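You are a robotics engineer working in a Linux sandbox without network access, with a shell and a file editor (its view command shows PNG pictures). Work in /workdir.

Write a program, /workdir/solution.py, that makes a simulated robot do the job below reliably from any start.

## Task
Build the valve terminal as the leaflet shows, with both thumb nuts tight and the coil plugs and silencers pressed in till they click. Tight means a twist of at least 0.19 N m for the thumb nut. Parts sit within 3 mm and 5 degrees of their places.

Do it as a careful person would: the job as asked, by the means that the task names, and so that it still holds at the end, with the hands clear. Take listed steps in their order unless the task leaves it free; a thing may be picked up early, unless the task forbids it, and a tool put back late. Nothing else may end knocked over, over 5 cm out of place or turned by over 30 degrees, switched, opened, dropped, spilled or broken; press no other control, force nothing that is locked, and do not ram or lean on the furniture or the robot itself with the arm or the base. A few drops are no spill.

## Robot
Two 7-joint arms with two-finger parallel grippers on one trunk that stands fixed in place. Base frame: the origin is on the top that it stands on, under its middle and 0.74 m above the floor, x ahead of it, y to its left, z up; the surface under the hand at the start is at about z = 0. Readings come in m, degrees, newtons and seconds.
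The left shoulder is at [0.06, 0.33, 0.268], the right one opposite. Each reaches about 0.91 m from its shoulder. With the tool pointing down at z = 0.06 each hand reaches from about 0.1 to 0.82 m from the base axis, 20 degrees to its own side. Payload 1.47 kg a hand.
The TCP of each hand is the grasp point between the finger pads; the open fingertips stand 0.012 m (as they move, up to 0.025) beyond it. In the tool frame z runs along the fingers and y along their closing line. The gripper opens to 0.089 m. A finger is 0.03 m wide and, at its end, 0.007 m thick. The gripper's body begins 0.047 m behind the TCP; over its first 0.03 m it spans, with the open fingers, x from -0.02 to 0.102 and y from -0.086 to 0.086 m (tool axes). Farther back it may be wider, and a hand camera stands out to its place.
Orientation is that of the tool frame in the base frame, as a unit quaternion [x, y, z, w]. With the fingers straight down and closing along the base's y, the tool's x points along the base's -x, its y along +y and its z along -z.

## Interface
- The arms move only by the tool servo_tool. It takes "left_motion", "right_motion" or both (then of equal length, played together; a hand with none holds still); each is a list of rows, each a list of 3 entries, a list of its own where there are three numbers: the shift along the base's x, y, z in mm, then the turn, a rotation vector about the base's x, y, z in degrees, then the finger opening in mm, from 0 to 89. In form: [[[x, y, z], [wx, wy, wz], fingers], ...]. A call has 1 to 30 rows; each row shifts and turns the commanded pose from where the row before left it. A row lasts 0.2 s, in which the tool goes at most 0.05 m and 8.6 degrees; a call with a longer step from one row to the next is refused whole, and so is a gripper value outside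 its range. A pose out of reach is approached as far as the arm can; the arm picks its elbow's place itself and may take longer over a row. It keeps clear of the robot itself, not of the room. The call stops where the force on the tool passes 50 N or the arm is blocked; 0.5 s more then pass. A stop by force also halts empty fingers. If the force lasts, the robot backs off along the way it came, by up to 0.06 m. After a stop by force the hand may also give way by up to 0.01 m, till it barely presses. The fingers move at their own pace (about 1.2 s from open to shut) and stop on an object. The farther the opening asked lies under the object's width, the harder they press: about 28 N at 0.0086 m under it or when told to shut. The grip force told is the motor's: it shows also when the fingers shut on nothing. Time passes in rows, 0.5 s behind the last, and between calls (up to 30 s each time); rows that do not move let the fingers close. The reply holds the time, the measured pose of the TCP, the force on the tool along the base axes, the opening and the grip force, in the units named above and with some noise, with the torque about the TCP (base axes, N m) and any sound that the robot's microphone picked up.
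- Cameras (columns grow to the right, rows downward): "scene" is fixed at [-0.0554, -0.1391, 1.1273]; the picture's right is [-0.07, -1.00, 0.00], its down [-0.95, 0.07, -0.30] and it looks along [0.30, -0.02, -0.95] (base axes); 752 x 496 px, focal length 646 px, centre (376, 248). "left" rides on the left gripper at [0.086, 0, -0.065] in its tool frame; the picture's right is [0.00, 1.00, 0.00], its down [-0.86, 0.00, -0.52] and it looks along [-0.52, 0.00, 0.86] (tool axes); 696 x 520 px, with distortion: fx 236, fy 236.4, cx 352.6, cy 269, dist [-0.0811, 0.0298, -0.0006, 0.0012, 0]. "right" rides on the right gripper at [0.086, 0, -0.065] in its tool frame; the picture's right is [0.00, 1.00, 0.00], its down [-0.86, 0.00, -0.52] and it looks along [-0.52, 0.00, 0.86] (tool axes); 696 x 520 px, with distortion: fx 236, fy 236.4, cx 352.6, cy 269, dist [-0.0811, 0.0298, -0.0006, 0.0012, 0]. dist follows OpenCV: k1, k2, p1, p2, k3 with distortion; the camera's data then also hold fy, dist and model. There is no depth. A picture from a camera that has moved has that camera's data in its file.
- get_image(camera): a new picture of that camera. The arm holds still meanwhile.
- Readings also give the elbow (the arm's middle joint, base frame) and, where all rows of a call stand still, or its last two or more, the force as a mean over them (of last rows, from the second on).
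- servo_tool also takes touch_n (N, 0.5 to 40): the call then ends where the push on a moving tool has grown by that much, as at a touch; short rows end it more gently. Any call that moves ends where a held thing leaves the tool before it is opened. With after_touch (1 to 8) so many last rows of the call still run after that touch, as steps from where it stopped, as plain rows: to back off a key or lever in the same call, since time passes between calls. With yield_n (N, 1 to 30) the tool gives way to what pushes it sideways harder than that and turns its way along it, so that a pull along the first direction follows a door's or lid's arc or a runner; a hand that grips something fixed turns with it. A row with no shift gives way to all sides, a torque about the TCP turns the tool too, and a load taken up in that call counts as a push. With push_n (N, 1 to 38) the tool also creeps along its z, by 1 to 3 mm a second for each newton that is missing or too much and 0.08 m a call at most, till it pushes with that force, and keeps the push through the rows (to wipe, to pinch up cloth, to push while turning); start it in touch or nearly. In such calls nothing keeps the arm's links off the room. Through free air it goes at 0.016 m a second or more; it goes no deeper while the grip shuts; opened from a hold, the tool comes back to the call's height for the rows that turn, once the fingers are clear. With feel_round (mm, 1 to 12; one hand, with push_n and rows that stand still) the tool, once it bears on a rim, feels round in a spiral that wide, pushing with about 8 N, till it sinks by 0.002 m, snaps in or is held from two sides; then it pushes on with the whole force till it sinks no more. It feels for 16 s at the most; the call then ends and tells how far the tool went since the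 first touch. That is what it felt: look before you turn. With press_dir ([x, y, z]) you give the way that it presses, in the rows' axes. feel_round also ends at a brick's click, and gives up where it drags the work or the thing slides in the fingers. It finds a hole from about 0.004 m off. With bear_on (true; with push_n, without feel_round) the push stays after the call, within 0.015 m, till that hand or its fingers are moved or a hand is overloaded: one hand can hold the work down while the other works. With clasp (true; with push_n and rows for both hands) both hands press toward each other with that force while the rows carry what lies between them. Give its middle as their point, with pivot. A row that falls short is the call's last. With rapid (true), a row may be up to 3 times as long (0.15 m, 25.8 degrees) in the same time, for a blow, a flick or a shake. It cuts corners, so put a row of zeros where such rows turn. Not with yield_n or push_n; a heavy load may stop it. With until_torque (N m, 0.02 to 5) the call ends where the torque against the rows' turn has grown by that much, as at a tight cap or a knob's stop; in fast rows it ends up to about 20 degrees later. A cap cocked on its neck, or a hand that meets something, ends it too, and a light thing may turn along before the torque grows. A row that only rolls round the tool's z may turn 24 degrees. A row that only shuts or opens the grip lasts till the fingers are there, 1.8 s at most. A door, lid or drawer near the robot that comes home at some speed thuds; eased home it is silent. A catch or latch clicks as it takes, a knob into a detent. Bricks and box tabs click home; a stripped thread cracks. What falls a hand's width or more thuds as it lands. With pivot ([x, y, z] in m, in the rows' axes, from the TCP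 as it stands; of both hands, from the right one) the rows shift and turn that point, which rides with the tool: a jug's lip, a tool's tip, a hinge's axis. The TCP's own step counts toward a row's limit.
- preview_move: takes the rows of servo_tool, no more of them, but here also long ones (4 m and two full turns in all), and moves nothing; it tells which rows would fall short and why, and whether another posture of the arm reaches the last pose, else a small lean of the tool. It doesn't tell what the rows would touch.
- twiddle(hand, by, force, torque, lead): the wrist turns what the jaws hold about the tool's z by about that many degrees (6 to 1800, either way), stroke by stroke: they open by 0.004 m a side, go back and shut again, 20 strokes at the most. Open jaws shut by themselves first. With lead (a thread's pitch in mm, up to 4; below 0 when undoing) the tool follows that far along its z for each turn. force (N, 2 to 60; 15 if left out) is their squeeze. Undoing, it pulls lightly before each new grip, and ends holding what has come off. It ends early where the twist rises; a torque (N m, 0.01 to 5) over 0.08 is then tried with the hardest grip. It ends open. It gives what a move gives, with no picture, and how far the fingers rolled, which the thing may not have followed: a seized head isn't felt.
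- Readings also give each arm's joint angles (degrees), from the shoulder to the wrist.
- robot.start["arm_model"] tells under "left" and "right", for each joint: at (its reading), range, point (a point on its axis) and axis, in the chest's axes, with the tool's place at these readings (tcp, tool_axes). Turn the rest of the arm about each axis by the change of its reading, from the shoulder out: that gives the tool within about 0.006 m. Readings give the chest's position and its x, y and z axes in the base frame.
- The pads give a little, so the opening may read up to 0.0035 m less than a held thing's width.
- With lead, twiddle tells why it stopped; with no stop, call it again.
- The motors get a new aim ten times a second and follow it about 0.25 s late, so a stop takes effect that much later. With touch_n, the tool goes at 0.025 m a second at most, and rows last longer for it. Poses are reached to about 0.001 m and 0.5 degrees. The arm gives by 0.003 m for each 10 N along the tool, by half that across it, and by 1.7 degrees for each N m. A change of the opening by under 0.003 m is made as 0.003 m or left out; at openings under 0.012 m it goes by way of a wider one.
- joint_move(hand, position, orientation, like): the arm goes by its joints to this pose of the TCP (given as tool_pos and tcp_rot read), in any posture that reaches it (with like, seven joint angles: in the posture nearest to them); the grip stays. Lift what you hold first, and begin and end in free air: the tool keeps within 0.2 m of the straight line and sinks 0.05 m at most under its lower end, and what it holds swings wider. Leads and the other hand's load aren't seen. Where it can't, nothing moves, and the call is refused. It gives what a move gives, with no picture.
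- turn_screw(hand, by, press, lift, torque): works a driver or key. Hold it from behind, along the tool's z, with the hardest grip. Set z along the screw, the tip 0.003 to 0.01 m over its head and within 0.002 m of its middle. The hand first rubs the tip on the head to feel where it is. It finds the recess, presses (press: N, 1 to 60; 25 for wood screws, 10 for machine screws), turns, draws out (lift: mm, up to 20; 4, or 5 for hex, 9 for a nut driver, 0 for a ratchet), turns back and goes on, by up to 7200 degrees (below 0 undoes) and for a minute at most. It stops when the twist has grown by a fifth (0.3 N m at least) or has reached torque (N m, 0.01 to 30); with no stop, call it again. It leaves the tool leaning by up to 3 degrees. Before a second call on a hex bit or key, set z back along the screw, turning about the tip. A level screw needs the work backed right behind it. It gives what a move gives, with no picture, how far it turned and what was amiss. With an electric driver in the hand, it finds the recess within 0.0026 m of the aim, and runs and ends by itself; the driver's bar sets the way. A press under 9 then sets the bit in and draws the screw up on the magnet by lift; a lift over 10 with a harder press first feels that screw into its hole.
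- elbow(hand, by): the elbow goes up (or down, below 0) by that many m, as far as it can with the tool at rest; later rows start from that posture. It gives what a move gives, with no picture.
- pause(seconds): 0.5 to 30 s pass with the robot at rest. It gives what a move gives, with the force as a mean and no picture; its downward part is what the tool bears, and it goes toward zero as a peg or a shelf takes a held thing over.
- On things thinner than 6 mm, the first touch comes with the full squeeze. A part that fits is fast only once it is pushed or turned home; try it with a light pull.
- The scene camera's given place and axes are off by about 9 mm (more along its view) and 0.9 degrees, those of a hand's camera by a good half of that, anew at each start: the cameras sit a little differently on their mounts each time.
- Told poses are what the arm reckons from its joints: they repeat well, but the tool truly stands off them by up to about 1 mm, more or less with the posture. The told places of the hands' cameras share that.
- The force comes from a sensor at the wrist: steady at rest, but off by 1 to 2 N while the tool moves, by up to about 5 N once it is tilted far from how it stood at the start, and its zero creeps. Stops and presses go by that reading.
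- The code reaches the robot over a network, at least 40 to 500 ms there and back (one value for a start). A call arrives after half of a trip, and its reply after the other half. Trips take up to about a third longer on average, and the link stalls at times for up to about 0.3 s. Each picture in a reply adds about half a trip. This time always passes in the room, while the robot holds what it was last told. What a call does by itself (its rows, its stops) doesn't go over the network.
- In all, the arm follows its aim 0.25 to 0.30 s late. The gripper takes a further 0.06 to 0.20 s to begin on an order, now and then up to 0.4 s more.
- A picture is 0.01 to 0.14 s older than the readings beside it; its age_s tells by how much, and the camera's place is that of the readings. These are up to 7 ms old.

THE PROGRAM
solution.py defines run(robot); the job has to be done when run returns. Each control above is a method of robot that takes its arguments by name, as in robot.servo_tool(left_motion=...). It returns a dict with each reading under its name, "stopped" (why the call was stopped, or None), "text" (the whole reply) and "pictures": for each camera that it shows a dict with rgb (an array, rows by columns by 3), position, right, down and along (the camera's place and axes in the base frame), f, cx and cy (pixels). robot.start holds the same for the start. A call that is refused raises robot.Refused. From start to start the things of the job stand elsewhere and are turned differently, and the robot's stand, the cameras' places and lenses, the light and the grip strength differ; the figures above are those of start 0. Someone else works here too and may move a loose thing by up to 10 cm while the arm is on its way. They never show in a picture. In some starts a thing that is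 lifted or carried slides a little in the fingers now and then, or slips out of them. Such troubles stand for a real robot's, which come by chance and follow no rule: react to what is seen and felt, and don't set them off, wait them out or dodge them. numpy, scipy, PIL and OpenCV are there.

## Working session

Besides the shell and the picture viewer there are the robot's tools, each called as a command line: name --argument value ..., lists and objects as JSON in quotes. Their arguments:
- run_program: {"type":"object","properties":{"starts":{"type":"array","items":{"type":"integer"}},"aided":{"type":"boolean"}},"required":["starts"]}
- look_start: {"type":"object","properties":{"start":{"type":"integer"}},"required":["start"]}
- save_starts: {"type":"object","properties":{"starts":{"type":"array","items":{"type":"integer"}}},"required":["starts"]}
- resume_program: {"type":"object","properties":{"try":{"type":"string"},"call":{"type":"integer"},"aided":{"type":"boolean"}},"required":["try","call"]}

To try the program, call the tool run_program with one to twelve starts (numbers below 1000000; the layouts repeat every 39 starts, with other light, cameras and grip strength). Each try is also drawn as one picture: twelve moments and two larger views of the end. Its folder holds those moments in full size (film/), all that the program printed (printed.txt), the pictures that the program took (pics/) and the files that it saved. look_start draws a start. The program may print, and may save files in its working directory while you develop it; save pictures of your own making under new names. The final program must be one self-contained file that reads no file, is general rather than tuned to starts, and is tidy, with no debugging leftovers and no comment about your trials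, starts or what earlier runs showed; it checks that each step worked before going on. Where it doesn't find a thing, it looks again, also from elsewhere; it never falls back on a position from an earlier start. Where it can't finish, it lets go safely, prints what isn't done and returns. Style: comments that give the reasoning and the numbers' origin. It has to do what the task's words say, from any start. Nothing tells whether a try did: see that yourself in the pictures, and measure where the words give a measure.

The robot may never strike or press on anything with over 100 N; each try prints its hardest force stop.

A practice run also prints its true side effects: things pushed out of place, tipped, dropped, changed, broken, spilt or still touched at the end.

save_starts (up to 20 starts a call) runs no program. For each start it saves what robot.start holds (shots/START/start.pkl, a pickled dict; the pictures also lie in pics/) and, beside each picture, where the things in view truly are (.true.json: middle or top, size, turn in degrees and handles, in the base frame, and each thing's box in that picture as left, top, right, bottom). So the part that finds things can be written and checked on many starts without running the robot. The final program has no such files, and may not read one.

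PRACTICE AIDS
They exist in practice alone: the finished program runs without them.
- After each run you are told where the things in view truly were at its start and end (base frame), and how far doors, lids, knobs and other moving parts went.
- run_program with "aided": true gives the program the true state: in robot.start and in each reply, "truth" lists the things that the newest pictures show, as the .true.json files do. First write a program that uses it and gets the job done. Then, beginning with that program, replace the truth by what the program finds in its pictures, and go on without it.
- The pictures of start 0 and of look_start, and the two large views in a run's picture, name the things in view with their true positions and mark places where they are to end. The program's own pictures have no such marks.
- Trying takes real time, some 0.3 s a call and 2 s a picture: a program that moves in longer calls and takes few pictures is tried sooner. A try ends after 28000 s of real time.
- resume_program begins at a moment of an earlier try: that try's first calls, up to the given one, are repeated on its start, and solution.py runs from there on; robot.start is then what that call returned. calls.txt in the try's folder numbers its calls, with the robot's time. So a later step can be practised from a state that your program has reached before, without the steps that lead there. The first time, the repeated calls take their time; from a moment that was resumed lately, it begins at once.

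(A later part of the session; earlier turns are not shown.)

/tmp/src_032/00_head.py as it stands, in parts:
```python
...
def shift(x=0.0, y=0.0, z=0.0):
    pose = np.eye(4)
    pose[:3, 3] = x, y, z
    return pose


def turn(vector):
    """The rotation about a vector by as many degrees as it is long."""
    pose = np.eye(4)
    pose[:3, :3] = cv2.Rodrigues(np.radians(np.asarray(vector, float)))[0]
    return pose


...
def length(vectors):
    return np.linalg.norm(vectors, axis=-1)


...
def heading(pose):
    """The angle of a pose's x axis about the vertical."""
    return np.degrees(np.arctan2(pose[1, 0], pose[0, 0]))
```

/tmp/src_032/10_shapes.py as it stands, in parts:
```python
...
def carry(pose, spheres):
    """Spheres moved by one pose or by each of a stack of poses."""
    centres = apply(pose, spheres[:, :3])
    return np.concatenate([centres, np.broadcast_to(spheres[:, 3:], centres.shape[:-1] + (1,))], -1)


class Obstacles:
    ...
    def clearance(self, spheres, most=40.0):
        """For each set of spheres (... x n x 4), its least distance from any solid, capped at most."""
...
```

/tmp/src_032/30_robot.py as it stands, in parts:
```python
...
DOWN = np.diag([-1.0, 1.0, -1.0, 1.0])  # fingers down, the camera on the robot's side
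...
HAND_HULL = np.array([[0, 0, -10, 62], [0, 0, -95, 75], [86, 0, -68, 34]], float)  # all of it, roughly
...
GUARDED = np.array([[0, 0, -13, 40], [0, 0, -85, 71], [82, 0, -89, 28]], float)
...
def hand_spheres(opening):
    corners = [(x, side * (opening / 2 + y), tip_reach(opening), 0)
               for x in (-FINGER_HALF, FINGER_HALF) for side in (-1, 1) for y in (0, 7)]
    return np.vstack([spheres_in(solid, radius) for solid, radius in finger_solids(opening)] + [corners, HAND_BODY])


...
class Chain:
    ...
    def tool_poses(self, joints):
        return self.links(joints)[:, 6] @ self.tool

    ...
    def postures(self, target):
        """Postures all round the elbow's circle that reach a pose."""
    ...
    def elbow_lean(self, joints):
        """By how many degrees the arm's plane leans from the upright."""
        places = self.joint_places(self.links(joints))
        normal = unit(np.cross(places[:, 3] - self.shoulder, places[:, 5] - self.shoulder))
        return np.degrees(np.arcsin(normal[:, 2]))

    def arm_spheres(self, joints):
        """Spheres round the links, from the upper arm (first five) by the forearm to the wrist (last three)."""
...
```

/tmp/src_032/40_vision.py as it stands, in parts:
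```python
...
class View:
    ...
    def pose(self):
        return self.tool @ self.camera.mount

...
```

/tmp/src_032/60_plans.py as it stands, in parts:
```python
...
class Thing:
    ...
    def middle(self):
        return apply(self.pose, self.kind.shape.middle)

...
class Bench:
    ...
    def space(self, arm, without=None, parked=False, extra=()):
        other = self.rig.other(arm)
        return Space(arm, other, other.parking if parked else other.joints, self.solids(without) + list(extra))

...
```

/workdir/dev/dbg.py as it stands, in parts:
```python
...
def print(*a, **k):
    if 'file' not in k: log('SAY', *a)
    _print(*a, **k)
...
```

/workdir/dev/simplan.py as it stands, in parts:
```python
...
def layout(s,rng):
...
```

```bash
cd /workdir; cat src/00_head.py src/20_parts.py src/30_robot.py; cat dev/t76.py dev/t77.py dev/simplan.py
```

```text
"""Builds the valve terminal of the leaflet with two arms and their hand cameras.

Lengths are millimetres, angles degrees, forces newtons; a pose is a 4 x 4 matrix.
"""
import contextlib
import copy
import functools
import itertools
from collections import Counter, namedtuple

import cv2
import numpy as np
from scipy.ndimage import uniform_filter
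from scipy.optimize import least_squares
from scipy.spatial.transform import Rotation

X, Y, Z = np.eye(3)


class Setback(Exception):
    """A step did not work out; the caller may look again and try anew."""


# ---------------------------------------------------------------- poses

def shift(x=0.0, y=0.0, z=0.0):
    pose = np.eye(4)
    pose[:3, 3] = x, y, z
    return pose


def turn(vector):
    """The rotation about a vector by as many degrees as it is long."""
    pose = np.eye(4)
    pose[:3, :3] = cv2.Rodrigues(np.radians(np.asarray(vector, float)))[0]
    return pose


def frame(x, y, z, origin):
    """The pose with these axes, made exactly square."""
    u, _, v = np.linalg.svd(np.column_stack([x, y, z]))
    pose = shift(*origin)
    pose[:3, :3] = u @ v
    return pose


def inverse(pose):
    back = np.eye(4)
    back[:3, :3] = pose[:3, :3].T
    back[:3, 3] = -pose[:3, 3] @ pose[:3, :3]
    return back


def apply(pose, points):
    """Points (n x 3) moved by one pose, or by each of a stack of poses."""
    points = np.asarray(points, float)
    if points.ndim == 1:
        return pose[..., :3, :3] @ points + pose[..., :3, 3]
    return points @ np.swapaxes(pose[..., :3, :3], -1, -2) + pose[..., None, :3, 3]


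def difference(start, end):
    """The shift and the rotation vector, in base axes, from one pose to another."""
    spin = Rotation.from_matrix(end[..., :3, :3] @ np.swapaxes(start[..., :3, :3], -1, -2))
    return np.concatenate([end[..., :3, 3] - start[..., :3, 3], spin.as_rotvec(degrees=True)], -1)


def moved(pose, step):
    """The pose after a step as difference() gives it."""
    result = turn(step[3:]) @ pose
    result[:3, 3] = pose[:3, 3] + step[:3]
    return result


def raised(pose, height):
    return shift(z=height) @ pose


def length(vectors):
    return np.linalg.norm(vectors, axis=-1)


def unit(vectors):
    return vectors / np.maximum(length(vectors), 1e-9)[..., None]


def heading(pose):
    """The angle of a pose's x axis about the vertical."""
    return np.degrees(np.arctan2(pose[1, 0], pose[0, 0]))


# ---------------------------------------------------------------- the kit, as measured in close pictures

# The manifold's frame: origin on the table under its middle, x from station 1 to 5, y to the back.
DECK = 30.0
PINS = (-19.5, 19.5)  # two at each station, for the holes in the underside of a valve or the block
STATIONS = [-72.0, -36.0, 0.0, 36.0, 72.0]
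STUDS = [(-121.8, -11.9), (121.8, -11.9)]
PORTS = [(-155.0, 18.0), (155.0, 18.0)]
SLEEVE_TOP, STUD_TOP, PORT_TOP = 59.0, 81.0, 46.4

GASKETS = Shape("gaskets", [box((x - 10.3, x + 10.3), (-26.3, 26.3), (DECK, DECK + 0.15), "black") for x in STATIONS], spacing=2.0)
MANIFOLD = Shape("manifold", [
    box((-188.2, 188.2), (-45, 45), (0, 5), "dark", 0.6),
    box((-170, 170), (-34, 34), (5, DECK), "light", 1.6),
    *GASKETS.solids,
    *[rod(x, y, 2.5, (DECK, DECK + 6)) for x in STATIONS for y in PINS],
    *[rod(x, y, 5.0, (DECK, SLEEVE_TOP)) for x, y in STUDS],
    *[rod(x, y, 3.0, (SLEEVE_TOP, STUD_TOP)) for x, y in STUDS],
    *[rod(x, y, 8.0, (DECK, PORT_TOP - 4)) for x, y in PORTS],
    *[rod(x, y, 8.0, (PORT_TOP - 4, PORT_TOP), "blue", 0.5) for x, y in PORTS],
    *[box((x - 1, x + 11), (-53, -33), (10, 24)) for x in STATIONS]], spacing=2.0)

# Each part's frame stands as the part does when fitted, with the origin under its middle.
COIL_Y, COIL_TOP, SPIGOT_TOP = 16.0, 52.0, 59.2


def valve(name, colour):
    return Shape(name, [
        box((-10.9, 10.9), (-26.8, 26.8), (0, 30), colour, 0.8),
        box((-10.7, 10.7), (COIL_Y - 10.7, COIL_Y + 10.7), (30, COIL_TOP), "black", 1.5),
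        box((-4.3, 4.3), (COIL_Y - 4.3, COIL_Y + 4.3), (COIL_TOP, SPIGOT_TOP), "brass", 1.0)])


WHITE_VALVE, BLUE_VALVE = valve("white valve", "light"), valve("blue valve", "blue")
BLOCK = Shape("blanking block", [box((-10.9, 10.9), (-26.8, 26.8), (0, 30), "black", 0.8)])
BAR = Shape("clamp bar", [box((-132.8, 132.8), (-6.9, 6.9), (0, 10), "red", 0.5),
                          *[rod(x, 0, 3.6, (10, 10.1), "red") for x, _ in STUDS]], spacing=1.5)
NUT = Shape("thumb nut", [rod(0, 0, 12.3, (5.2, 17), "brass", 0.5), rod(0, 0, 7, (0, 5.2), "brass"),
                          rod(0, 0, 3, (17, 17.1), "black"), rod(0, 0, 3, (-0.1, 0), "black")])
PLUG = Shape("coil plug", [box((-8.85, 8.85), (-8.85, 8.85), (0, 21.9), "orange", 0.6), rod(0, 0, 5.2, (21.9, 27), "black", 0.8)])
STEM = 13.7
SILENCER = Shape("silencer", [rod(0, 0, 2.9, (0, STEM), "light", 0.8), rod(0, 0, 8.4, (STEM, 20.4), "light", 0.3),
                              rod(0, 0, 7.7, (20.4, 35), "brown", 0.3), rod(0, 0, 7.2, (35, 49.5), "brown", 1.5)])
HOLDER = Shape("silencer holder", [box((-45, 45), (-16, 16), (0, 18), "dark", 0.5)], spacing=1.5)
SKYLINE = box((-83, 83), (-27, 27), (0, 109))  # the room on the manifold that the valves with their plugs come to take


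def leaflet(pose, grown=0.0):
    """The leaflet as posed solids: its floor, the sheet that leans back from the floor's front, and the prop behind that."""
    floor = box((-210 - grown, 210 + grown), (-99.5, 99.5), (0, 1))
    sheet = box((-210 - grown, 210 + grown), (-grown, 4 + 2 * grown), (0, 304 + grown))
    prop = box((-150 - grown, 150 + grown), (45, 96 + grown), (0, 255 + grown))
    return [(pose, floor), (pose @ shift(y=-99.5) @ turn(-30 * X), sheet), (pose, prop)]


# The work place round the manifold: the table's top, the wall behind it, and the side tables with what stands on them.
TABLE = box((-615, 615), (-380, 415), (-30, 0), "table")
SURROUNDINGS = [box((-1500, 1500), (415, 700), (0, 1500)),
                box((-1500, -650), (-600, 415), (0, 300)), box((650, 1500), (-600, 415), (0, 300))]
# The leaflet stands about 260 behind the manifold, turned by up to 15 degrees; till it is found, this is kept free.
LEAFLET_ZONE = [(shift(y=100) @ turn(-20 * X), box((-370, 370), (0, 40), (0, 285))),
                (np.eye(4), box((-370, 370), (200, 415), (0, 268)))]
# ---------------------------------------------------------------- the robot's body

DOWN = np.diag([-1.0, 1.0, -1.0, 1.0])  # fingers down, the camera on the robot's side
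WIDEST = 89.0
FINGER_HALF = 15.0


def tip_reach(opening):
    """How far the fingertips stand beyond the TCP: they swing on 55 mm links, 12 mm out when open, 25 at most."""
    return np.sqrt(55.0 ** 2 - (opening / 2 - 9.0) ** 2) - 29.8


def finger_solids(opening):
    """Both fingers with their knuckles in the tool frame, each with the sphere size that models it."""
    tip, inner = tip_reach(opening), opening / 2
    pieces = [(FINGER_HALF, 0, 7, -16, 0, 3.5), (FINGER_HALF + 1, 0, 13, -42, -16, 6.5),
              (18, 0, 20, -60, -40, 10), (12, 15, 50, -76, -52, 12)]
    return [(box((-wide, wide), (side * (inner + near), side * (inner + far)), (tip + back, tip + front)), radius)
            for side in (-1, 1) for wide, near, far, back, front, radius in pieces]


def hand_in_view(tool, opening, grown):
    """The posed solids of a hand that its own camera sees."""
    solids = [solid for solid, _ in finger_solids(opening)] + [box((-26, 26), (-90, 90), (-100, -40))]
    return [(tool, solid._replace(half=solid.half + grown)) for solid in solids]


# The gripper's body and wrist, its camera with the stalk, and the box on its other side.
HAND_BODY = np.vstack([
    spheres_in(box((-24, 24), (-58, 58), (-100, -47)), 22), spheres_in(box((-35, 35), (-52, 52), (-160, -90)), 35),
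    spheres_in(rod(0, 0, 44, (-280, -130)), 44), spheres_in(box((68, 106), (-19, 19), (-88, -47)), 15),
    [[45, 0, -115, 14], [65, 0, -100, 14]], spheres_in(box((-62, -28), (-24, 24), (-124, -74)), 14)])


HAND_HULL = np.array([[0, 0, -10, 62], [0, 0, -95, 75], [86, 0, -68, 34]], float)  # all of it, roughly
# The robot refuses to bring these spheres within 70 of a shoulder column's axis, as preview_move tells.
GUARDED = np.array([[0, 0, -13, 40], [0, 0, -85, 71], [82, 0, -89, 28]], float)


@functools.lru_cache
def hand_spheres(opening):
    corners = [(x, side * (opening / 2 + y), tip_reach(opening), 0)
               for x in (-FINGER_HALF, FINGER_HALF) for side in (-1, 1) for y in (0, 7)]
    return np.vstack([spheres_in(solid, radius) for solid, radius in finger_solids(opening)] + [corners, HAND_BODY])


# The trunk: its round foot, the bracket on it, and the room that its mast takes up.
TRUNK = [rod(0, 0, 50, (0, 70)), box((-105, 62), (-32, 32), (55, 100)), box((-330, -20), (-45, 45), (90, 900))]


class Chain:
    """One arm's kinematics, from the model that the robot tells."""

    def __init__(self, model, chest):
        self.rest = np.array(model["at"])
        self.low, self.high = np.array(model["range"]).T
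        self.points = apply(chest, 1000 * np.array(model["point"]))
        self.axes = unit(np.array(model["axis"]) @ chest[:3, :3].T)
        self.tool = chest @ frame(*model["tool_axes"], 1000 * np.array(model["tcp"]))
        self.cross = np.cross(np.eye(3), self.axes[:, None])
        self.shoulder = self.points[0]
        x, y, z = self.shoulder
        self.column = [rod(x, y, 66, (0, 16)), rod(x, y, 54, (0, z)), rod(x, y, 72, (z - 55, z + 55)),
                       box((x - 115, x), (y - 25, y + 25), (0, 50))]
        self.guard = rod(x, y, 70, (55, z))

    def links(self, joints):
        """How each of the seven links has moved from its told rest, for a stack of postures."""
        angle = np.radians(joints - self.rest)[..., None, None]
        each = np.zeros(joints.shape + (4, 4))
        each[..., :3, :3] = np.eye(3) + np.sin(angle) * self.cross + (1 - np.cos(angle)) * (self.cross @ self.cross)
        each[..., :3, 3] = self.points - (each[..., :3, :3] @ self.points[..., None])[..., 0]
        each[..., 3, 3] = 1
        for k in range(1, 7):
            each[:, k] = each[:, k - 1] @ each[:, k]
        return each

    def joint_places(self, links):
        return (links[..., :3, :3] @ self.points[..., None])[..., 0] + links[..., :3, 3]

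    def tool_poses(self, joints):
        return self.links(joints)[:, 6] @ self.tool

    def solve(self, targets, joints, steps, easing=0):
        """Damped least squares from a stack of postures; also tells which of them got there.

        In the first few steps, as many as easing says, the elbow swings to take joints away from their ends.
        """
        lever = 250.0  # mm that count as much as a radian
        for step in range(steps + 1):
            links = self.links(joints)
            tool = links[:, 6] @ self.tool
            error = difference(tool, np.broadcast_to(targets, tool.shape))
            arrived = (length(error[:, :3]) < 0.3) & (length(error[:, 3:]) < 0.1)
            if step == steps or (arrived.all() and step >= easing):
                return joints, arrived
            error[:, 3:] = np.radians(error[:, 3:]) * lever
            axes = (links[..., :3, :3] @ self.axes[..., None])[..., 0]
            slope = np.concatenate([np.cross(axes, tool[:, None, :3, 3] - self.joint_places(links)), axes * lever], -1)
            normal = np.swapaxes(slope, 1, 2) @ slope + 60.0 * np.eye(6)
            wish = 0.7 * np.radians(np.clip(joints, self.low + 30, self.high - 30) - joints)[..., None] * (step < easing)
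            change = np.degrees(wish + slope @ np.linalg.solve(normal, error[..., None] - np.swapaxes(slope, 1, 2) @ wish))[..., 0]
            joints = joints + change * np.minimum(1, 35 / np.maximum(np.abs(change).max(1), 1e-9))[:, None]

    def postures(self, target):
        """Postures all round the elbow's circle that reach a pose."""
        way = target[:3, 3] - self.shoulder
        bearing = np.degrees(np.arctan2(way[1], way[0]))
        sense = np.sign(self.axes[0, 2])  # the two arms count their roll joints in opposite senses
        seeds = np.array([[sense * (bearing + swing), -20 - 0.5 * abs(swing), -sense * swing, 135, roll, bend, 0.0]
                          for swing in (-85, -65, -45, -25, -10, 0, 10, 25, 45, 65, 85)
                          for roll, bend in ((-sense * swing, 70), (90, 60), (-90, 60), (180 + sense * swing, -30))])
        tools = self.tool_poses(seeds)
        flange = (self.links(seeds)[:, 6, :3, :3] @ self.axes[6] * tools[:, :3, 2]).sum(1)
        seeds[:, 6] = flange * np.degrees(np.arctan2(tools[:, :3, 1] @ target[:3, 0], tools[:, :3, 0] @ target[:3, 0]))
        joints, arrived = self.solve(target, seeds, 22)
        joints = joints[arrived]
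        twin = joints.copy()  # the shoulder reaches the same place bent the other way
        twin[:, [0, 2]] += 180
        twin[:, 1] *= -1
        middle = (self.low + self.high) / 2
        joints = (np.vstack([joints, twin]) - middle + 180) % 360 - 180 + middle
        cramped = joints[np.abs(self.slack(joints)) < 25]
        if len(cramped):
            eased, arrived = self.solve(target, cramped, 12, easing=8)
            joints = np.vstack([joints, eased[arrived]])
        return joints[self.slack(joints) > 0]

    def slack(self, joints):
        """How far the joint nearest to the end of its range is from it."""
        return np.minimum(joints - self.low, self.high - joints).min(-1)

    def elbow_lean(self, joints):
        """By how many degrees the arm's plane leans from the upright."""
        places = self.joint_places(self.links(joints))
        normal = unit(np.cross(places[:, 3] - self.shoulder, places[:, 5] - self.shoulder))
        return np.degrees(np.arcsin(normal[:, 2]))

    def arm_spheres(self, joints):
        """Spheres round the links, from the upper arm (first five) by the forearm to the wrist (last three)."""
        places = self.joint_places(self.links(joints))
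        layout = [(1, 2, 0.45, 62), (1, 2, 0.7, 62), (2, 3, 0.0, 65), (2, 3, 1.0, 85), (3, 4, 0.25, 75),
                  (3, 4, 0.5, 65), (3, 4, 0.75, 65), (3, 4, 1.0, 72)]
        return np.stack([np.column_stack([places[:, a] + part * (places[:, b] - places[:, a]), np.full(len(places), r)])
                         for a, b, part, r in layout], 1)


from simplan import *
s=int(sys.argv[1]); rng=np.random.default_rng(0)
rig,b=layout(s,rng); b.things=[]
for n,step in enumerate(STEPS):
    kind=step.kind; goal=b.manifold@step.place; row=[]
    for a in rig.arms:
        sp=b.space(a,parked=True)
        for i,g in enumerate(kind.fitting):
            acc=b.access(a,sp,kind,g,goal@kind.twins,RELEASE_GAPS)
            full=b.access(a,sp,kind,g,goal@kind.twins,RELEASE_GAPS,tries=50)
            r=sp.for_hand(goal@kind.twins@g.tool,hand_spheres(g.width))
            row.append('%s%d:%s/%s(%d)'%(a.side[0],i,acc and round(acc.cost),full and round(full.cost),(r>0.4).sum()))
    print(step.name,' '.join(row).replace('None','-'))
    t=Thing(kind,goal); t.fitted=True; b.things.append(t)
    if kind in PUSH_FITS:
        top=2*kind.shape.middle; row=[]
        for a in rig.arms:
            sp=b.space(a,t,parked=True)
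            for g in pinch(top,-Z,X,0)+pinch(top,-Z,Y,0):
                acc=b.access(a,sp,kind,g,goal[None],(0,)); row.append('%s:%s'%(a.side[0],acc and round(acc.cost)))
        print('      press',' '.join(row).replace('None','-'))
from simplan import *
rng=np.random.default_rng(0)
rig,b=layout(27,rng); b.things=[]
a=rig.arms[0]; sp=b.space(a,parked=True)
for z in (150,98):
    T=shift(238,292,z)@turn(180*Z)@DOWN
    q=a.chain.postures(T); 
    seeds=np.array([[12+s,-62,-s*k,176,s*k,65,0] for s in range(-80,81,10) for k in (1,-1,0.5,-0.5)],float); q2,ok=a.chain.solve(T,seeds,30); q=np.vstack([q,q2[ok]])
    seen=set()
    for x,l,le in sorted(zip(q,sp.for_links(q),a.chain.elbow_lean(q)),key=lambda v:v[2]):
        if round(le/6) in seen or x[5]<0: continue
        seen.add(round(le/6)); print(z,x.round().astype(int),'room %.0f lean %.0f'%(l,le))
from core import *
KN={'blanking block':BLANK,'clamp bar':CLAMP,'thumb nut':THUMB,'coil plug':COIL_PLUG,'silencer':MUFFLER,'silencer holder':STAND}
def layout(s,rng):
    rig=Rig(Fake(load(f'/workdir/shots/{s}/start.pkl'))); b=Bench(rig); lo=Lookout(b)
    f=f'/workdir/shots/{s}/M.pkl'
    if os.path.exists(f): b.manifold=load(f)
    else:
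        runs=sorted(glob.glob(f'/workdir/runs/*_start{s}/cal.pkl'))
        if runs: b.manifold=load(runs[-1])[0]
        else:
            for a in rig.arms: lo.sight(a.view_of(rig.robot.start))
        pickle.dump(b.manifold,open(f,'wb'))
    T={}
    for g in glob.glob(f'/workdir/shots/{s}/pics/*.true.json'):
        for t in json.load(open(g))['things']: T[t['name'],tuple(t['centre'])]=t
    b.fixtures=[(b.manifold,x) for x in SURROUNDINGS]; vs=list(rng.permutation(4)); tent=None
    for t in T.values():
        c=1000*np.array(t['centre']); n=t['name']; P=shift(c[0],c[1],0)@turn(t['yaw']*Z)
        if n=='leaflet': tent=P; continue
        k=KN.get(n) or (WHITE,BLUE)[vs.pop()%2]
        if k is COIL_PLUG: P=P@turn(90*Z)
        P0=P
        for _ in range(50):
            if k is MUFFLER: P=P0@turn(rng.uniform(0,360)*Z)
            P=P@k.rests[0]; m=apply(P,k.shape.middle); P=shift(*((c-m)*(1,1,0)))@P
            if k is not MUFFLER or free(b,Thing(k,P),P): break
        b.things.append(Thing(k,P))
    if tent is None: tent=b.manifold@shift(0,265,0)
    b.fixtures+=leaflet(tent,6)
    for a in rig.arms: a.choose_parking(b.space(a,parked=True)); a.joints=a.parking
    return rig,b
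def free(b,t,P,margin=0.5):
    body=[(np.eye(4),s) for a in b.rig.arms for s in TRUNK+a.chain.column]
    return Obstacles(b.solids(t)+body).clearance(carry(P,t.kind.spheres))>margin
def disturb(b,t,rng,fall,radius=100):
    for _ in range(100):
        r=rng.integers(len(t.kind.rests)) if fall else 0
        d=radius*np.sqrt(rng.random())*spoke(rng.uniform(0,7))
        P=shift(*(t.middle*(1,1,0)+d))@turn(rng.uniform(0,360)*Z)@t.kind.rests[r]
        if free(b,t,P) and abs(apply(inverse(b.manifold),P[:3,3])[1])<360: t.pose=P; return r
STAT=[]
def way(sp,a,g,spheres,leeways):
    for l in leeways:
        v=sp.route(a,g,spheres,np.zeros((0,7)),l)
        if v: return v,l
    raise Setback('no way')
def drive(b,m,check):
    if not check: return True
    a=m.arm; o=b.rig.other(a); o.joints=o.parking
    try:
        way(b.space(a),a.joints,m.pick.joints,hand_spheres(m.pick.opening),(np.inf,))
        th=check; load_=carry(inverse(m.grasp.tool),th.kind.spheres); t0=time.time()
        v,l=way(b.space(a,th),m.pick.joints,m.place.joints,np.vstack([hand_spheres(m.grasp.width),load_]),(70,150,np.inf))
        v=[m.pick.joints]+v; line=np.vstack([np.linspace(p,q,20) for p,q in zip(v,v[1:])]); P=a.chain.tool_poses(line)[:,:3,3]
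        STAT.append((th.kind.name,l,P[:,2].max(),length(np.diff(P,axis=0)).sum(),time.time()-t0,len(v),m.pick.joints,m.place.joints))
    except Setback: return False
    a.joints=m.place.joints; return True
def job(s,seed,mode,verbose=False,routes=True):
    rng=np.random.default_rng(seed); rig,b=layout(s,rng); out=[]; J=Job(rig.robot); J.bench=b; J.rig=rig; early=[]
    J.lookout.inspect=lambda t: False
    def shift_(t,m):
        if m: early.append((t.kind.name,'put')); t.pose=m.place.pose; return True
        d=b.plan_drag(t); early.append((t.kind.name,'drag %s lean %.0f'%(d.way.round(),np.degrees(np.arccos(-d.access.pose[2,2]))) if d else 'none'))
        if d: t.pose=shift(*d.way)@t.pose
        return bool(d)
    J.shift=shift_; t0=time.time()
    for _ in range(8*(not mode)):
        if J.make_room(None): break
    if early: print(s,'early',early,'%.0fs'%(time.time()-t0),flush=True)
    for step in STEPS:
        goal=b.manifold@step.place; things=sorted(b.loose(step.kind),key=lambda t:length(t.middle-goal[:3,3]))
        if not things: continue
        r=0
        if mode: things=things[:1]; r=disturb(b,things[0],rng,mode=='fall')
        p0=things[0].middle; t0=time.time(); moves=[]; ok=False
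        for n in range(5):
            t,m=choose(b,things,goal)
            if m is None:
                t=things[0]; d=b.plan_drag(t)
                if not d: break
                d.arm.joints=d.arm.parking; b.rig.other(d.arm).joints=b.rig.other(d.arm).parking
                try: way(b.space(d.arm),d.arm.joints,d.access.joints,hand_spheres(0),(np.inf,))
                except Setback: moves.append('noroute-drag'); b.barred.append((d.arm.side,d.access.pose)); continue
                t.pose=shift(*d.way)@t.pose; moves.append('drag %s %s lean %.0f c%.0f'%(d.arm.side[0],d.way.round(),np.degrees(np.arccos(-d.access.pose[2,2])),d.access.cost)); continue
            if not drive(b,m,routes and t):
                moves.append('noroute'); b.barred.append((m.arm.side,m.pick.pose@m.grasp.tool)); continue
            moves.append('%s%s%s %.0f+%.0f+%.0f'%(m.arm.side[0],'F' if m.pick.joints[5]<0 else '','' if m.fits else '>',m.grasp.cost,m.pick.cost,m.place.cost))
            if m.fits: ok=True; break
            t.pose=m.place.pose; things=[t]
        t=t or things[0]; t.pose,t.fitted=goal,True; b.barred.clear()
        out.append((s,step.kind.name,r,ok,moves,time.time()-t0,p0))
        if verbose or not ok or len(moves)>2 or 'drag' in str(moves) or time.time()-t0>25: print(s,seed,step.name,'rest',r,p0.round(),apply(inverse(b.manifold),p0).round(),ok,moves,'%.1fs'%(time.time()-t0),flush=True)
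    return out
def choose(b,things,goal):
    plans=[(t,b.plan(t,goal,(0,))) for t in things]
    plans=sorted(((t,m) for t,m in plans if m and move_cost(m)<AWKWARD),key=lambda p:move_cost(p[1]))
    for t,m in itertools.chain(plans,((t,b.plan(t,goal)) for t in things)):
        if m: return t,m
    return None,None
if __name__=='__main__':
    mode=sys.argv[1] if sys.argv[1]!='-' else None; R=[]
    for s in eval(sys.argv[2]): R+=job(s,int(sys.argv[3])+s,mode,len(sys.argv)>4)
    import collections
    print('n',len(R),'fail',sum(not r[3] for r in R),'moves',collections.Counter(len(r[4]) for r in R),'flipped',sum('F' in m for r in R for m in r[4]),'noroute',sum(m=='noroute' for r in R for m in r[4]),'time %.1f max %.1f'%(np.mean([r[5] for r in R]),max(r[5] for r in R)))
    pickle.dump(R,open('/tmp/R_%s_%s.pkl'%(mode,sys.argv[2].replace(' ','')),'wb'))
    print('leeways',collections.Counter(x[1] for x in STAT),'height pct',np.percentile([x[2] for x in STAT],[50,90,97,100]),'len',np.percentile([x[3] for x in STAT],[50,90,97,100]),'time',np.percentile([x[4] for x in STAT],[50,90,97,100]))
    for x in STAT:
        if x[1]>150: print(x[0],x[1],round(x[2]),round(x[3]),'%.0fs'%x[4],x[6].round(),x[7].round())
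```

```bash
cd /workdir/dev; export OMP_NUM_THREADS=1; cat > t78.py <<'EOF'
from simplan import *
rng=np.random.default_rng(0)
rig,b=layout(27,rng); b.things=[]
a=rig.arms[0]; sp=b.space(a,parked=True); ch=a.chain
print(ch.low,ch.high)
for z in (170,150,123,98):
  for yaw in (180,90):
    T=shift(238,292,z)@turn(yaw*Z)@DOWN
    q=a.chain.postures(T); seen=set()
    if not len(q): print(z,yaw,'none'); continue
    links,hand=ch.arm_spheres(q),carry(ch.tool_poses(q),HAND_HULL)
    own=(length(links[:, :5, None, :3] - hand[:, None, :, :3]) - links[:, :5, None, 3] - hand[:, None, :, 3]).min((1,2))
    for x,o,r,c,le in sorted(zip(q,own,sp.room.clearance(links),sp.column.clearance(links[:,5:])+35,ch.elbow_lean(q)),key=lambda v:v[4]):
        if round(le/10) in seen or x[5]<0: continue
        seen.add(round(le/10)); print(z,yaw,x.round().astype(int),'own %.0f room %.0f col %.0f lean %.0f'%(o,r,c,le))
EOF
python t78.py; cat core.py | head -40
```

```text
[-175. -116. -175.   -3. -175.  -95. -175.] [175. 118. 175. 181. 175. 178. 175.]
170 180 [-119   83  140  168  -39   92   53] own 149 room 40 col 55 lean -39
170 180 [-128   77  145  169  -34   86   46] own 157 room 40 col 56 lean -34
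170 180 [ 40 -71 -25 170 -24  80  35] own 165 room 40 col 62 lean -24
170 180 [-151   67  164  171  -15   76   26] own 168 room 40 col 64 lean -15
170 180 [-162   66  175  172   -5   74   17] own 170 room 40 col 63 lean -5
170 180 [  3 -66   8 171   8  74   5] own 170 room 40 col 63 lean 8
170 180 [ -7 -68  17 171  16  76  -4] own 168 room 40 col 65 lean 16
170 180 [-22 -74  30 170  29  82 -17] own 161 room 40 col 58 lean 29
170 180 [-31 -79  36 169  36  88 -25] own 155 room 28 col 55 lean 36
170 90 [-119   83  140  168  -40   92  -37] own 149 room 40 col 55 lean -39
170 90 [-127   78  145  169  -34   87  -43] own 156 room 40 col 56 lean -34
170 90 [ 39 -70 -25 170 -24  79 -55] own 165 room 40 col 62 lean -23
170 90 [ 22 -66  -9 171  -9  74 -70] own 170 room 40 col 63 lean -8
170 90 [ 12 -65   0 172   0  74 -78] own 170 room 40 col 63 lean -0
170 90 [  3 -66   8 171   8  74 -85] own 170 room 40 col 63 lean 8
170 90 [ -9 -69  20 171  19  77 -96] own 167 room 40 col 65 lean 18
170 90 [ -18  -72   27  170   26   81 -103] own 163 room 40 col 61 lean 26
170 90 [ -31  -79   36  169   36   88 -115] own 154 room 28 col 55 lean 36
150 180 [-119   85  136  171  -44   91   54] own 151 room 40 col 40 lean -44
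150 180 [ 49 -76 -36 172 -35  82  44] own 163 room 40 col 42 lean -35
150 180 [-144   69  155  174  -24   75   33] own 170 room 40 col 48 lean -23
150 180 [ 25 -66 -14 174 -13  71  23] own 173 room 40 col 45 lean -12
150 180 [ 17 -65  -5 175  -5  70  16] own 174 room 40 col 44 lean -4
150 180 [-175   65 -173  174    7   70    6] own 174 room 40 col 45 lean 7
150 180 [ -4 -67  17 174  16  72  -2] own 172 room 40 col 46 lean 15
150 180 [-17 -71  29 173  28  77 -13] own 168 room 40 col 46 lean 27
150 180 [-27 -77  37 172  37  83 -22] own 161 room 40 col 41 lean 36
150 90 [-119   85  136  171  -44   91  -36] own 151 room 40 col 41 lean -44
150 90 [ 49 -76 -36 172 -35  82 -46] own 163 room 40 col 42 lean -35
150 90 [-144   69  156  174  -24   75  -57] own 170 room 40 col 48 lean -23
150 90 [ 21 -65 -10 174 -10  71 -70] own 174 room 40 col 45 lean -9
150 90 [ 12 -65   0 175   0  70 -78] own 174 room 40 col 44 lean -0
150 90 [-175   65 -173  174    7   70  -84] own 174 room 40 col 45 lean 7
150 90 [ -8 -68  21 174  20  74 -96] own 171 room 40 col 47 lean 20
150 90 [ -14  -70   27  173   26   76 -101] own 169 room 40 col 48 lean 25
150 90 [ -27  -77   37  172   37   83 -112] own 161 room 40 col 41 lean 36
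123 180 [-120   86  129  174  -50   90   55] own 157 room 40 col 24 lean -50
123 180 [-127   79  134  175  -45   83   49] own 165 room 40 col 21 lean -45
123 180 [-137   72  143  176  -36   75   41] own 173 room 40 col 24 lean -35
123 180 [ 33 -67 -27 177 -26  69  32] own 178 room 40 col 26 lean -24
123 180 [ 24 -64 -16 178 -15  66  24] own 181 room 40 col 23 lean -14
123 180 [-164   63  175  178   -5   64   16] own 182 room 40 col 21 lean -4
123 180 [  4 -63  10 178   9  65   5] own 181 room 40 col 21 lean 9
123 180 [ -1 -64  17 178  17  66  -1] own 180 room 40 col 23 lean 15
123 180 [-12 -68  29 177  29  70 -11] own 177 room 40 col 27 lean 27
123 180 [-20 -72  38 176  37  75 -18] own 172 room 40 col 24 lean 36
123 180 [ 150   80 -134  175   46   83  -26] own 164 room 28 col 21 lean 45
123 90 [-120   86  129  174  -51   90  -35] own 157 room 40 col 24 lean -51
123 90 [-127   79  134  175  -45   83  -41] own 165 room 40 col 22 lean -45
123 90 [-137   72  143  176  -36   75  -49] own 173 room 40 col 25 lean -35
123 90 [-146   67  153  177  -27   69  -57] own 178 room 40 col 26 lean -25
123 90 [ 21 -63 -11 178 -11  65 -70] own 181 room 40 col 22 lean -10
123 90 [ 12 -63   0 178   0  64 -78] own 182 room 40 col 21 lean -0
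123 90 [  4 -63  10 178   9  65 -85] own 181 room 40 col 22 lean 9
123 90 [ -7 -66  23 178  23  68 -96] own 179 room 40 col 25 lean 21
123 90 [-10 -67  28 177  27  69 -99] own 178 room 40 col 26 lean 25
123 90 [ -20  -72   37  176   37   75 -107] own 173 room 40 col 24 lean 35
123 90 [ -30  -80   46  175   46   84 -116] own 164 room 26 col 22 lean 46
98 180 [-122   85  122  177  -57   87   55] own 165 room 40 col 13 lean -57
98 180 [-126   81  125  177  -54   82   52] own 170 room 40 col 9 lean -54
98 180 [-134   72  133  178  -46   73   45] own 179 room 40 col 7 lean -44
98 180 [-141   66  142  180  -37   67   38] own 185 room 40 col 12 lean -34
98 180 [-151   62  154  181  -26   61   29] own 188 room 40 col 8 lean -22
98 180 [ -2 -61  21 181  21  60  -2] own 189 room 40 col 7 lean 18
98 180 [ -8 -63  30 180  30  63  -8] own 187 room 40 col 10 lean 26
98 180 [-18 -69  41 179  41  69 -17] own 183 room 40 col 9 lean 38
98 180 [-24 -74  48 178  48  75 -23] own 178 room 40 col 6 lean 46
98 180 [-32 -83  56 177  56  85 -30] own 167 room 9 col 11 lean 56
98 90 [-122   85  122  176  -57   87  -35] own 165 room 40 col 13 lean -57
98 90 [-125   81  125  177  -54   82  -38] own 170 room 40 col 9 lean -54
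98 90 [-134   72  134  178  -46   73  -45] own 179 room 40 col 7 lean -43
98 90 [-142   66  143  180  -37   67  -52] own 185 room 40 col 12 lean -34
98 90 [-150   62  153  181  -27   62  -59] own 188 room 40 col 9 lean -24
98 90 [ -5 -62  26 181  26  61 -96] own 188 room 40 col 9 lean 22
98 90 [ -8 -63  30 180  30  63 -99] own 187 room 40 col 11 lean 26
98 90 [ -16  -68   40  179   40   68 -106] own 183 room 40 col 10 lean 36
98 90 [ -24  -74   49  178   48   75 -113] own 177 room 40 col 6 lean 46
98 90 [ 148   82 -124  177   56   84 -119] own 168 room 11 col 11 lean 55
import sys,glob,pickle,json,time,os
sys.path.insert(0,'/workdir/dev'); sys.path.insert(0,'/workdir')
for _f in sorted(glob.glob('/workdir/src/*.py')): exec(compile(open(_f).read(),_f,'exec'))
from mont import mont
np.set_printoptions(suppress=True,precision=2,linewidth=200)
def load(f):
    d=pickle.load(open(f,'rb'))
    if isinstance(d,dict) and 'P' in d and np.ndim(d['P']['rgb'])<3: d['P']['rgb']=cv2.imdecode(d['P']['rgb'],1)
    return d
def tool_of(st,h):
    T=shift(*(1000*np.array(st[h+'_tool_pos']))); T[:3,:3]=Rotation.from_quat(st[h+'_tcp_rot']).as_matrix(); return T
def start_view(s,h):
    d=load(f'/workdir/shots/{s}/start.pkl'); T=tool_of(d,h); c=Camera(d['pictures'][h],T)
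    return View(c,d['pictures'][h],1000*d[h+'_grip_width'])
def file_view(f,cam,h):
    d=load(f); return View(cam,d['P'],1000*d['state'][h+'_grip_width'])
NOTHING=Obstacles([])
def overlay(view,items,scale=1,around=None,size=None,cover=NOTHING,gamma=0.8):
    im=(255*(np.clip(view.rgb[:,:,::-1],0,255)/255)**gamma).astype(np.uint8); o=np.zeros(2)
    if around is not None:
        c=view.pixels(np.array([around]))[0]; o=np.round(c-np.array(size)/2)
        im=cv2.warpAffine(im,np.array([[1,0,-o[0]],[0,1,-o[1]]],float),tuple(size))
    im=cv2.resize(im,None,fx=scale,fy=scale,interpolation=cv2.INTER_CUBIC)
    for shape,pose in items:
        p=apply(pose,shape.outline(apply(inverse(pose),view.eye))[0])
        if len(p)==0: continue
        p=p[~cover.hide(view.eye,p-2*unit(p-view.eye),0.6)]
        if len(p)==0: continue
        for u in (view.pixels(p)-o+0.5)*scale-0.5:
            if np.abs(u).max()<1e4: cv2.circle(im,tuple(np.round(u).astype(int)),0 if scale<2 else 1,(0,255,0),-1)
    return cv2.rotate(im,cv2.ROTATE_180)
def label(im,t): cv2.putText(im,t,(4,14),0,0.45,(0,255,255),1); return im
def truth_pose(t):
    n=t['name']; c=1000*np.array(t['centre'])
    return c,t['yaw'],t['tilt']
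class Fake:
    def __init__(self,start): self.start=start
    class Refused(Exception): pass
def load_run(d):
    """rig, bench (calibrated) and a list of (name, arm, view, data) for a logged run"""
```

```bash
cd /workdir; cat dev/x_probe2.py; for d in runs/034_start*; do echo $d; cat $d/printed.txt | cut -c1-260 | head -24; done | head -90
```

```text
def run(robot):
    job = Job(robot); rig, b = job.rig, job.bench
    b.manifold = shift(250, 170, 0) @ turn([0, 0, -90])
    b.fixtures = [(b.manifold, s) for s in SURROUNDINGS] + leaflet(shift(420, 185, 0) @ turn(-95 * Z), 8)
    L, R = rig.arms
    for a in rig.arms: a.choose_parking(b.space(a, parked=True))
    rng = np.random.default_rng(int(np.asarray(robot.start['pictures']['scene']['rgb'], np.int64).sum()))
    out = []; t0 = time.time(); S = L.chain.shoulder * (1, 1, 0)
    T = shift(220, 120, 200) @ turn(60 * Z) @ DOWN
    b.send(R, R.reach([T], b.space(R, parked=True)).joints, 30)
    while time.time() - t0 < 170:
        bearing = rng.uniform(-100, 10); lean = rng.choice([0, 0, 0, 30, 45]); z = rng.choice([30, 60, 105, 140, 180])
        way = bearing + 180 + rng.uniform(-70, 70) if lean else rng.uniform(0, 360)
        T = shift(*(S + 235 * spoke(np.radians(bearing)) + z * Z)) @ turn(way * Z) @ turn(-lean * Y) @ turn(rng.choice([0, 180, 90, 270]) * Z) @ DOWN
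        d = difference(R.aim, T); step = -5.5 * spoke(np.radians(bearing))
        rows = [[d[:3].tolist(), d[3:].tolist(), 30]] + [[step.tolist(), [0, 0, 0], 30]] * 29
        r = robot.preview_move(right_motion=rows)
        out.append(dict(joints=R.joints, other=L.joints, T0=T, step=step, text=r['text']))
        log(round(bearing), lean, z, r['text'][:200].replace('\n', ' | '))
    pickle.dump(out, open('probes.pkl', 'wb'))
    side = int(rng.integers(3) > 0); arm = rig.arms[side]; sp = b.space(arm, parked=True)
    yaw = rng.uniform(0, 360)
    for k in range(12):
        goal = shift(238, 292, 112) @ turn((yaw + 30 * k) * Z) @ DOWN
        near = shift(*([30, 0, 30] if not side else [0, -90, 30])) @ goal
        if f := arm.reach([near], sp):
            try: b.send(arm, f.joints, 30)
            except Setback as e: log('setback', e); continue
            log('GO', arm.side, (yaw + 30 * k) % 360, arm.servo(raised(goal, 25), pace=6, touch_n=8), arm.servo(goal, pace=6, touch_n=8))
            if length((arm.tool - goal)[:3, 3]) < 4:
                try: r = rig.call('twiddle', hand=arm.side, by=400, force=15); log('TW', r['text'][:600].replace('\n', ' | '))
                except robot.Refused as e: log('TW refused', e)
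            break
    print('probes', len(out), 'see log')
runs/034_start105
probes 122 see log
runs/034_start144
probes 150 see log
runs/034_start183
probes 122 see log
runs/034_start222
probes 143 see log
runs/034_start261
probes 141 see log
runs/034_start66
probes 142 see log
```

```bash
cd /workdir/dev; export OMP_NUM_THREADS=1; cat t75.py; python t75.py 25 "(159,315)" 2>&1 | cut -c1-200 | head -60; ls ../shots/25/pics
```

```text
from simplan import *
rng=np.random.default_rng(0)
rig,b=layout(int(sys.argv[1]),rng); xy=eval(sys.argv[2])
t=min(b.things,key=lambda t:length(t.middle[:2]-xy)); kind=t.kind; print(kind.name,t.middle,heading(t.pose))
for a in rig.arms:
  sp=b.space(a,t,parked=True)
  for i,g in enumerate(kind.grasps):
    tools=t.pose@kind.twins@g.tool; r=sp.for_hand(tools,hand_spheres(g.width))
    if r.max()>0.4:
        acc=b.access(a,sp,kind,g,t.pose@kind.twins,PICK_GAPS,tries=24)
        print(a.side,i,'w',g.width,r.max().round(1),(r>0.4).sum(),acc and (round(acc.cost),acc.joints.round(),acc.hover[:3,3].round()))
        for T in tools[r>0.4][:2]:
            rr=[sp.for_hand(np.array([raised(T,h) for h in (0,6,14,25)]),hand_spheres(g.width+2*gap),-np.inf).round(1) for gap in (3.5,)]
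            hover=next(sp.ways_up(raised(T,25),hand_spheres(g.width+7),carry(inverse(g.tool),kind.spheres),t.solids),None)
            if hover is None: print('   no hover z',T[:3,2],'x',T[:3,0],rr); continue
            q=a.chain.postures(hover); 
            q2,ok=a.chain.solve(T,q,8) if len(q) else (q,0)
            print('   z',T[:3,2],'x',T[:3,0],rr,hover[:3,3].round(),len(q),len(q) and [(x.round().astype(int).tolist(),int(l),int(l2),int(s)) for x,l,l2,s in sorted(zip(q,sp.for_links(q),sp.for_links(q2),a.chain.slack(q2)),key=lambda v:-min(v[1:])-min(v[0][5],16))[:1]])
white valve [159.  315.   29.6] 174.0
000_left.json
000_left.png
000_left.true.json
000_right.json
000_right.png
000_right.true.json
000_scene.json
000_scene.png
000_scene.true.json
```

```bash
cd /workdir/dev; export OMP_NUM_THREADS=1; cat > t79.py <<'EOF'
from simplan import *
rng=np.random.default_rng(0)
rig,b=layout(int(sys.argv[1]),rng); xy=eval(sys.argv[2])
print(b.manifold[:3,3],heading(b.manifold))
t=min(b.things,key=lambda t:length(t.middle[:2]-xy)); kind=t.kind; print(kind.name,t.middle,heading(t.pose))
print([(o.kind.name,o.middle.round()) for o in b.things if length(o.middle-t.middle)<150])
a=rig.arms[0]; sp=b.space(a,t,parked=True)
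for i,g in enumerate(kind.grasps):
    T=t.pose@g.tool; P=carry(T,hand_spheres(g.width))
    h=(P[:,2]-P[:,3]).min()
    if h>0: print(i,g.width,'z',T[:3,2],'x',T[:3,0],'room %.0f col %.0f guard %.0f'%(sp.room.clearance(P),sp.column.clearance(P),sp.guards.clearance(carry(T,GUARDED))))
EOF
python t79.py 25 "(159,315)"; cat ../src/10_shapes.py | sed -n 1,200p | grep -n "class Obstacles" -A60
```

```text
[300.24 169.8    0.  ] -89.84183995628779
white valve [159.  315.   29.6] 174.0
[('white valve', array([159., 315.,  30.]))]
0 22 z [ 0.  0. -1.] x [-0.1  -0.99  0.  ] room 40 col -16 guard -41
1 22 z [ 0.  0. -1.] x [0.1  0.99 0.  ] room 40 col -16 guard -41
21 21.8 z [ 0.09  0.86 -0.5 ] x [0.05 0.5  0.87] room 30 col 7 guard -5
23 21.8 z [ 0.07  0.7  -0.71] x [0.07 0.7  0.71] room 40 col 0 guard -16
24 21.8 z [ 0.05  0.5  -0.87] x [-0.09 -0.86 -0.5 ] room 40 col -7 guard -28
25 21.8 z [ 0.05  0.5  -0.87] x [0.09 0.86 0.5 ] room 40 col -7 guard -28
26 21.8 z [ 0.  0. -1.] x [-0.1  -0.99 -0.  ] room 40 col -16 guard -41
27 21.8 z [ 0.  0. -1.] x [0.1  0.99 0.  ] room 40 col -16 guard -41
28 21.8 z [-0.05 -0.5  -0.87] x [-0.09 -0.86  0.5 ] room 40 col -11 guard -32
29 21.8 z [-0.05 -0.5  -0.87] x [ 0.09  0.86 -0.5 ] room 40 col -11 guard -32
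30 21.8 z [-0.07 -0.7  -0.71] x [-0.07 -0.7   0.71] room 40 col -5 guard -22
32 21.8 z [-0.09 -0.86 -0.5 ] x [-0.05 -0.5   0.87] room 38 col 1 guard -11
45 53.6 z [-0.86  0.09 -0.5 ] x [-0.5   0.05  0.87] room -26 col 30 guard 23
47 53.6 z [-0.7   0.07 -0.71] x [-0.7   0.07  0.71] room -15 col 28 guard 19
48 53.6 z [-0.5   0.05 -0.87] x [ 0.86 -0.09 -0.5 ] room -14 col 28 guard 14
49 53.6 z [-0.5   0.05 -0.87] x [-0.86  0.09  0.5 ] room 10 col -2 guard -9
50 53.6 z [-0.  0. -1.] x [ 0.99 -0.1  -0.  ] room 24 col -16 guard -41
51 53.6 z [-0.  0. -1.] x [-0.99  0.1   0.  ] room 40 col -60 guard -79
52 53.6 z [ 0.5  -0.05 -0.87] x [ 0.86 -0.09  0.5 ] room 40 col -93 guard -98
53 53.6 z [ 0.5  -0.05 -0.87] x [-0.86  0.09 -0.5 ] room 40 col -93 guard -98
54 53.6 z [ 0.7  -0.07 -0.71] x [ 0.7  -0.07  0.71] room 40 col -76 guard -104
56 53.6 z [ 0.86 -0.09 -0.5 ] x [ 0.5  -0.05  0.87] room 40 col -61 guard -84
42:class Obstacles:
43-    """Posed solids, kept in arrays for distances and lines of sight."""
44-
45-    def __init__(self, posed):
46-        posed = list(posed)
47-        self.into = np.array([inverse(pose @ shift(*s.centre)) for pose, s in posed]).reshape(-1, 4, 4)
48-        self.centre = np.array([apply(pose, s.centre) for pose, s in posed]).reshape(-1, 3)
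49-        self.half = np.array([s.half for _, s in posed]).reshape(-1, 3)
50-        self.is_rod = np.array([s.is_rod for _, s in posed], bool)
51-        self.extent = np.einsum("mji,mj->mi", np.abs(self.into[:, :3, :3]), self.half)
52-
53-    def clearance(self, spheres, most=40.0):
54-        """For each set of spheres (... x n x 4), its least distance from any solid, capped at most."""
55-        flat = spheres.reshape(-1, 4)
56-        least = np.full(len(flat), most)
57-        low, high = flat[:, :3] - flat[:, 3:] - most, flat[:, :3] + flat[:, 3:] + most
58-        near = ((self.centre + self.extent > low.min(0)) & (self.centre - self.extent < high.max(0))).all(1)
59-        for k in np.flatnonzero(near):
60-            rows = np.flatnonzero(((high > self.centre[k] - self.extent[k])
61-                                   & (low < self.centre[k] + self.extent[k])).all(1))
62-            local = np.abs(apply(self.into[k], flat[rows, :3]))
63-            if self.is_rod[k]:
64-                local = np.column_stack([length(local[:, :2]), local[:, 2]])
65-            beyond = local - self.half[k, 3 - local.shape[1]:]
66-            distance = length(np.maximum(beyond, 0)) + np.minimum(beyond.max(1), 0) - flat[rows, 3]
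67-            least[rows] = np.minimum(least[rows], distance)
68-        return least.reshape(spheres.shape[:-1]).min(-1)
69-
70-    def cast(self, eye, rays, grown=0.0, owners=-1):
71-        """How far each ray from the eye goes till it meets a solid (taken larger by grown) other than its owner, and which."""
72-        depth, struck = np.full(len(rays), np.inf), np.full(len(rays), -1)
73-        to_centre, radius = self.centre - eye, length(self.half + abs(grown))
74-        least = np.sqrt(np.maximum((to_centre ** 2).sum(1) - radius ** 2, 0)) - 1e9 * (length(to_centre) < radius)
75-        near = to_centre @ rays.T > least[:, None]
76-        for k in np.flatnonzero(near.any(1) & (self.half + grown > 0).all(1)):
77-            rows = np.flatnonzero(near[k] & (owners != k))
78-            start, half = apply(self.into[k], eye), self.half[k] + grown
79-            way = self.into[k, :3, :3] @ rays[rows].T + 1e-12
80-            first, second = (-half - start)[:, None] / way, (half - start)[:, None] / way
81-            enter, leave = np.minimum(first, second).max(0), np.maximum(first, second).min(0)
82-            if self.is_rod[k]:
83-                square = (way[:2] ** 2).sum(0)
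84-                middle = -(start[:2] @ way[:2]) / square
85-                root = np.sqrt(np.maximum(middle ** 2 - (start[:2] @ start[:2] - half[0] ** 2) / square, 0))
86-                enter, leave = np.maximum(enter, middle - root), np.minimum(leave, middle + root)
87-            nearer = (enter < leave) & (leave > 0) & (enter < depth[rows])
88-            depth[rows[nearer]], struck[rows[nearer]] = enter[nearer], k
89-        return depth, struck
90-
91-    def hide(self, eye, points, grown=0.0, owners=-1):
92-        """Which points lie behind a solid, seen from the eye."""
93-        return self.cast(eye, unit(points - eye), grown, owners)[0] < length(points - eye) - 0.3
94-
95-
96-def steps_along(half, spacing):
97-    """Even steps from -half to half, none at the very ends."""
98-    count = max(1, round(2 * half / spacing)) if half > 0 else 0
99-    return (np.arange(count) + 0.5) * 2 * half / max(count, 1) - half
100-
101-
102-def lattice(count):
```

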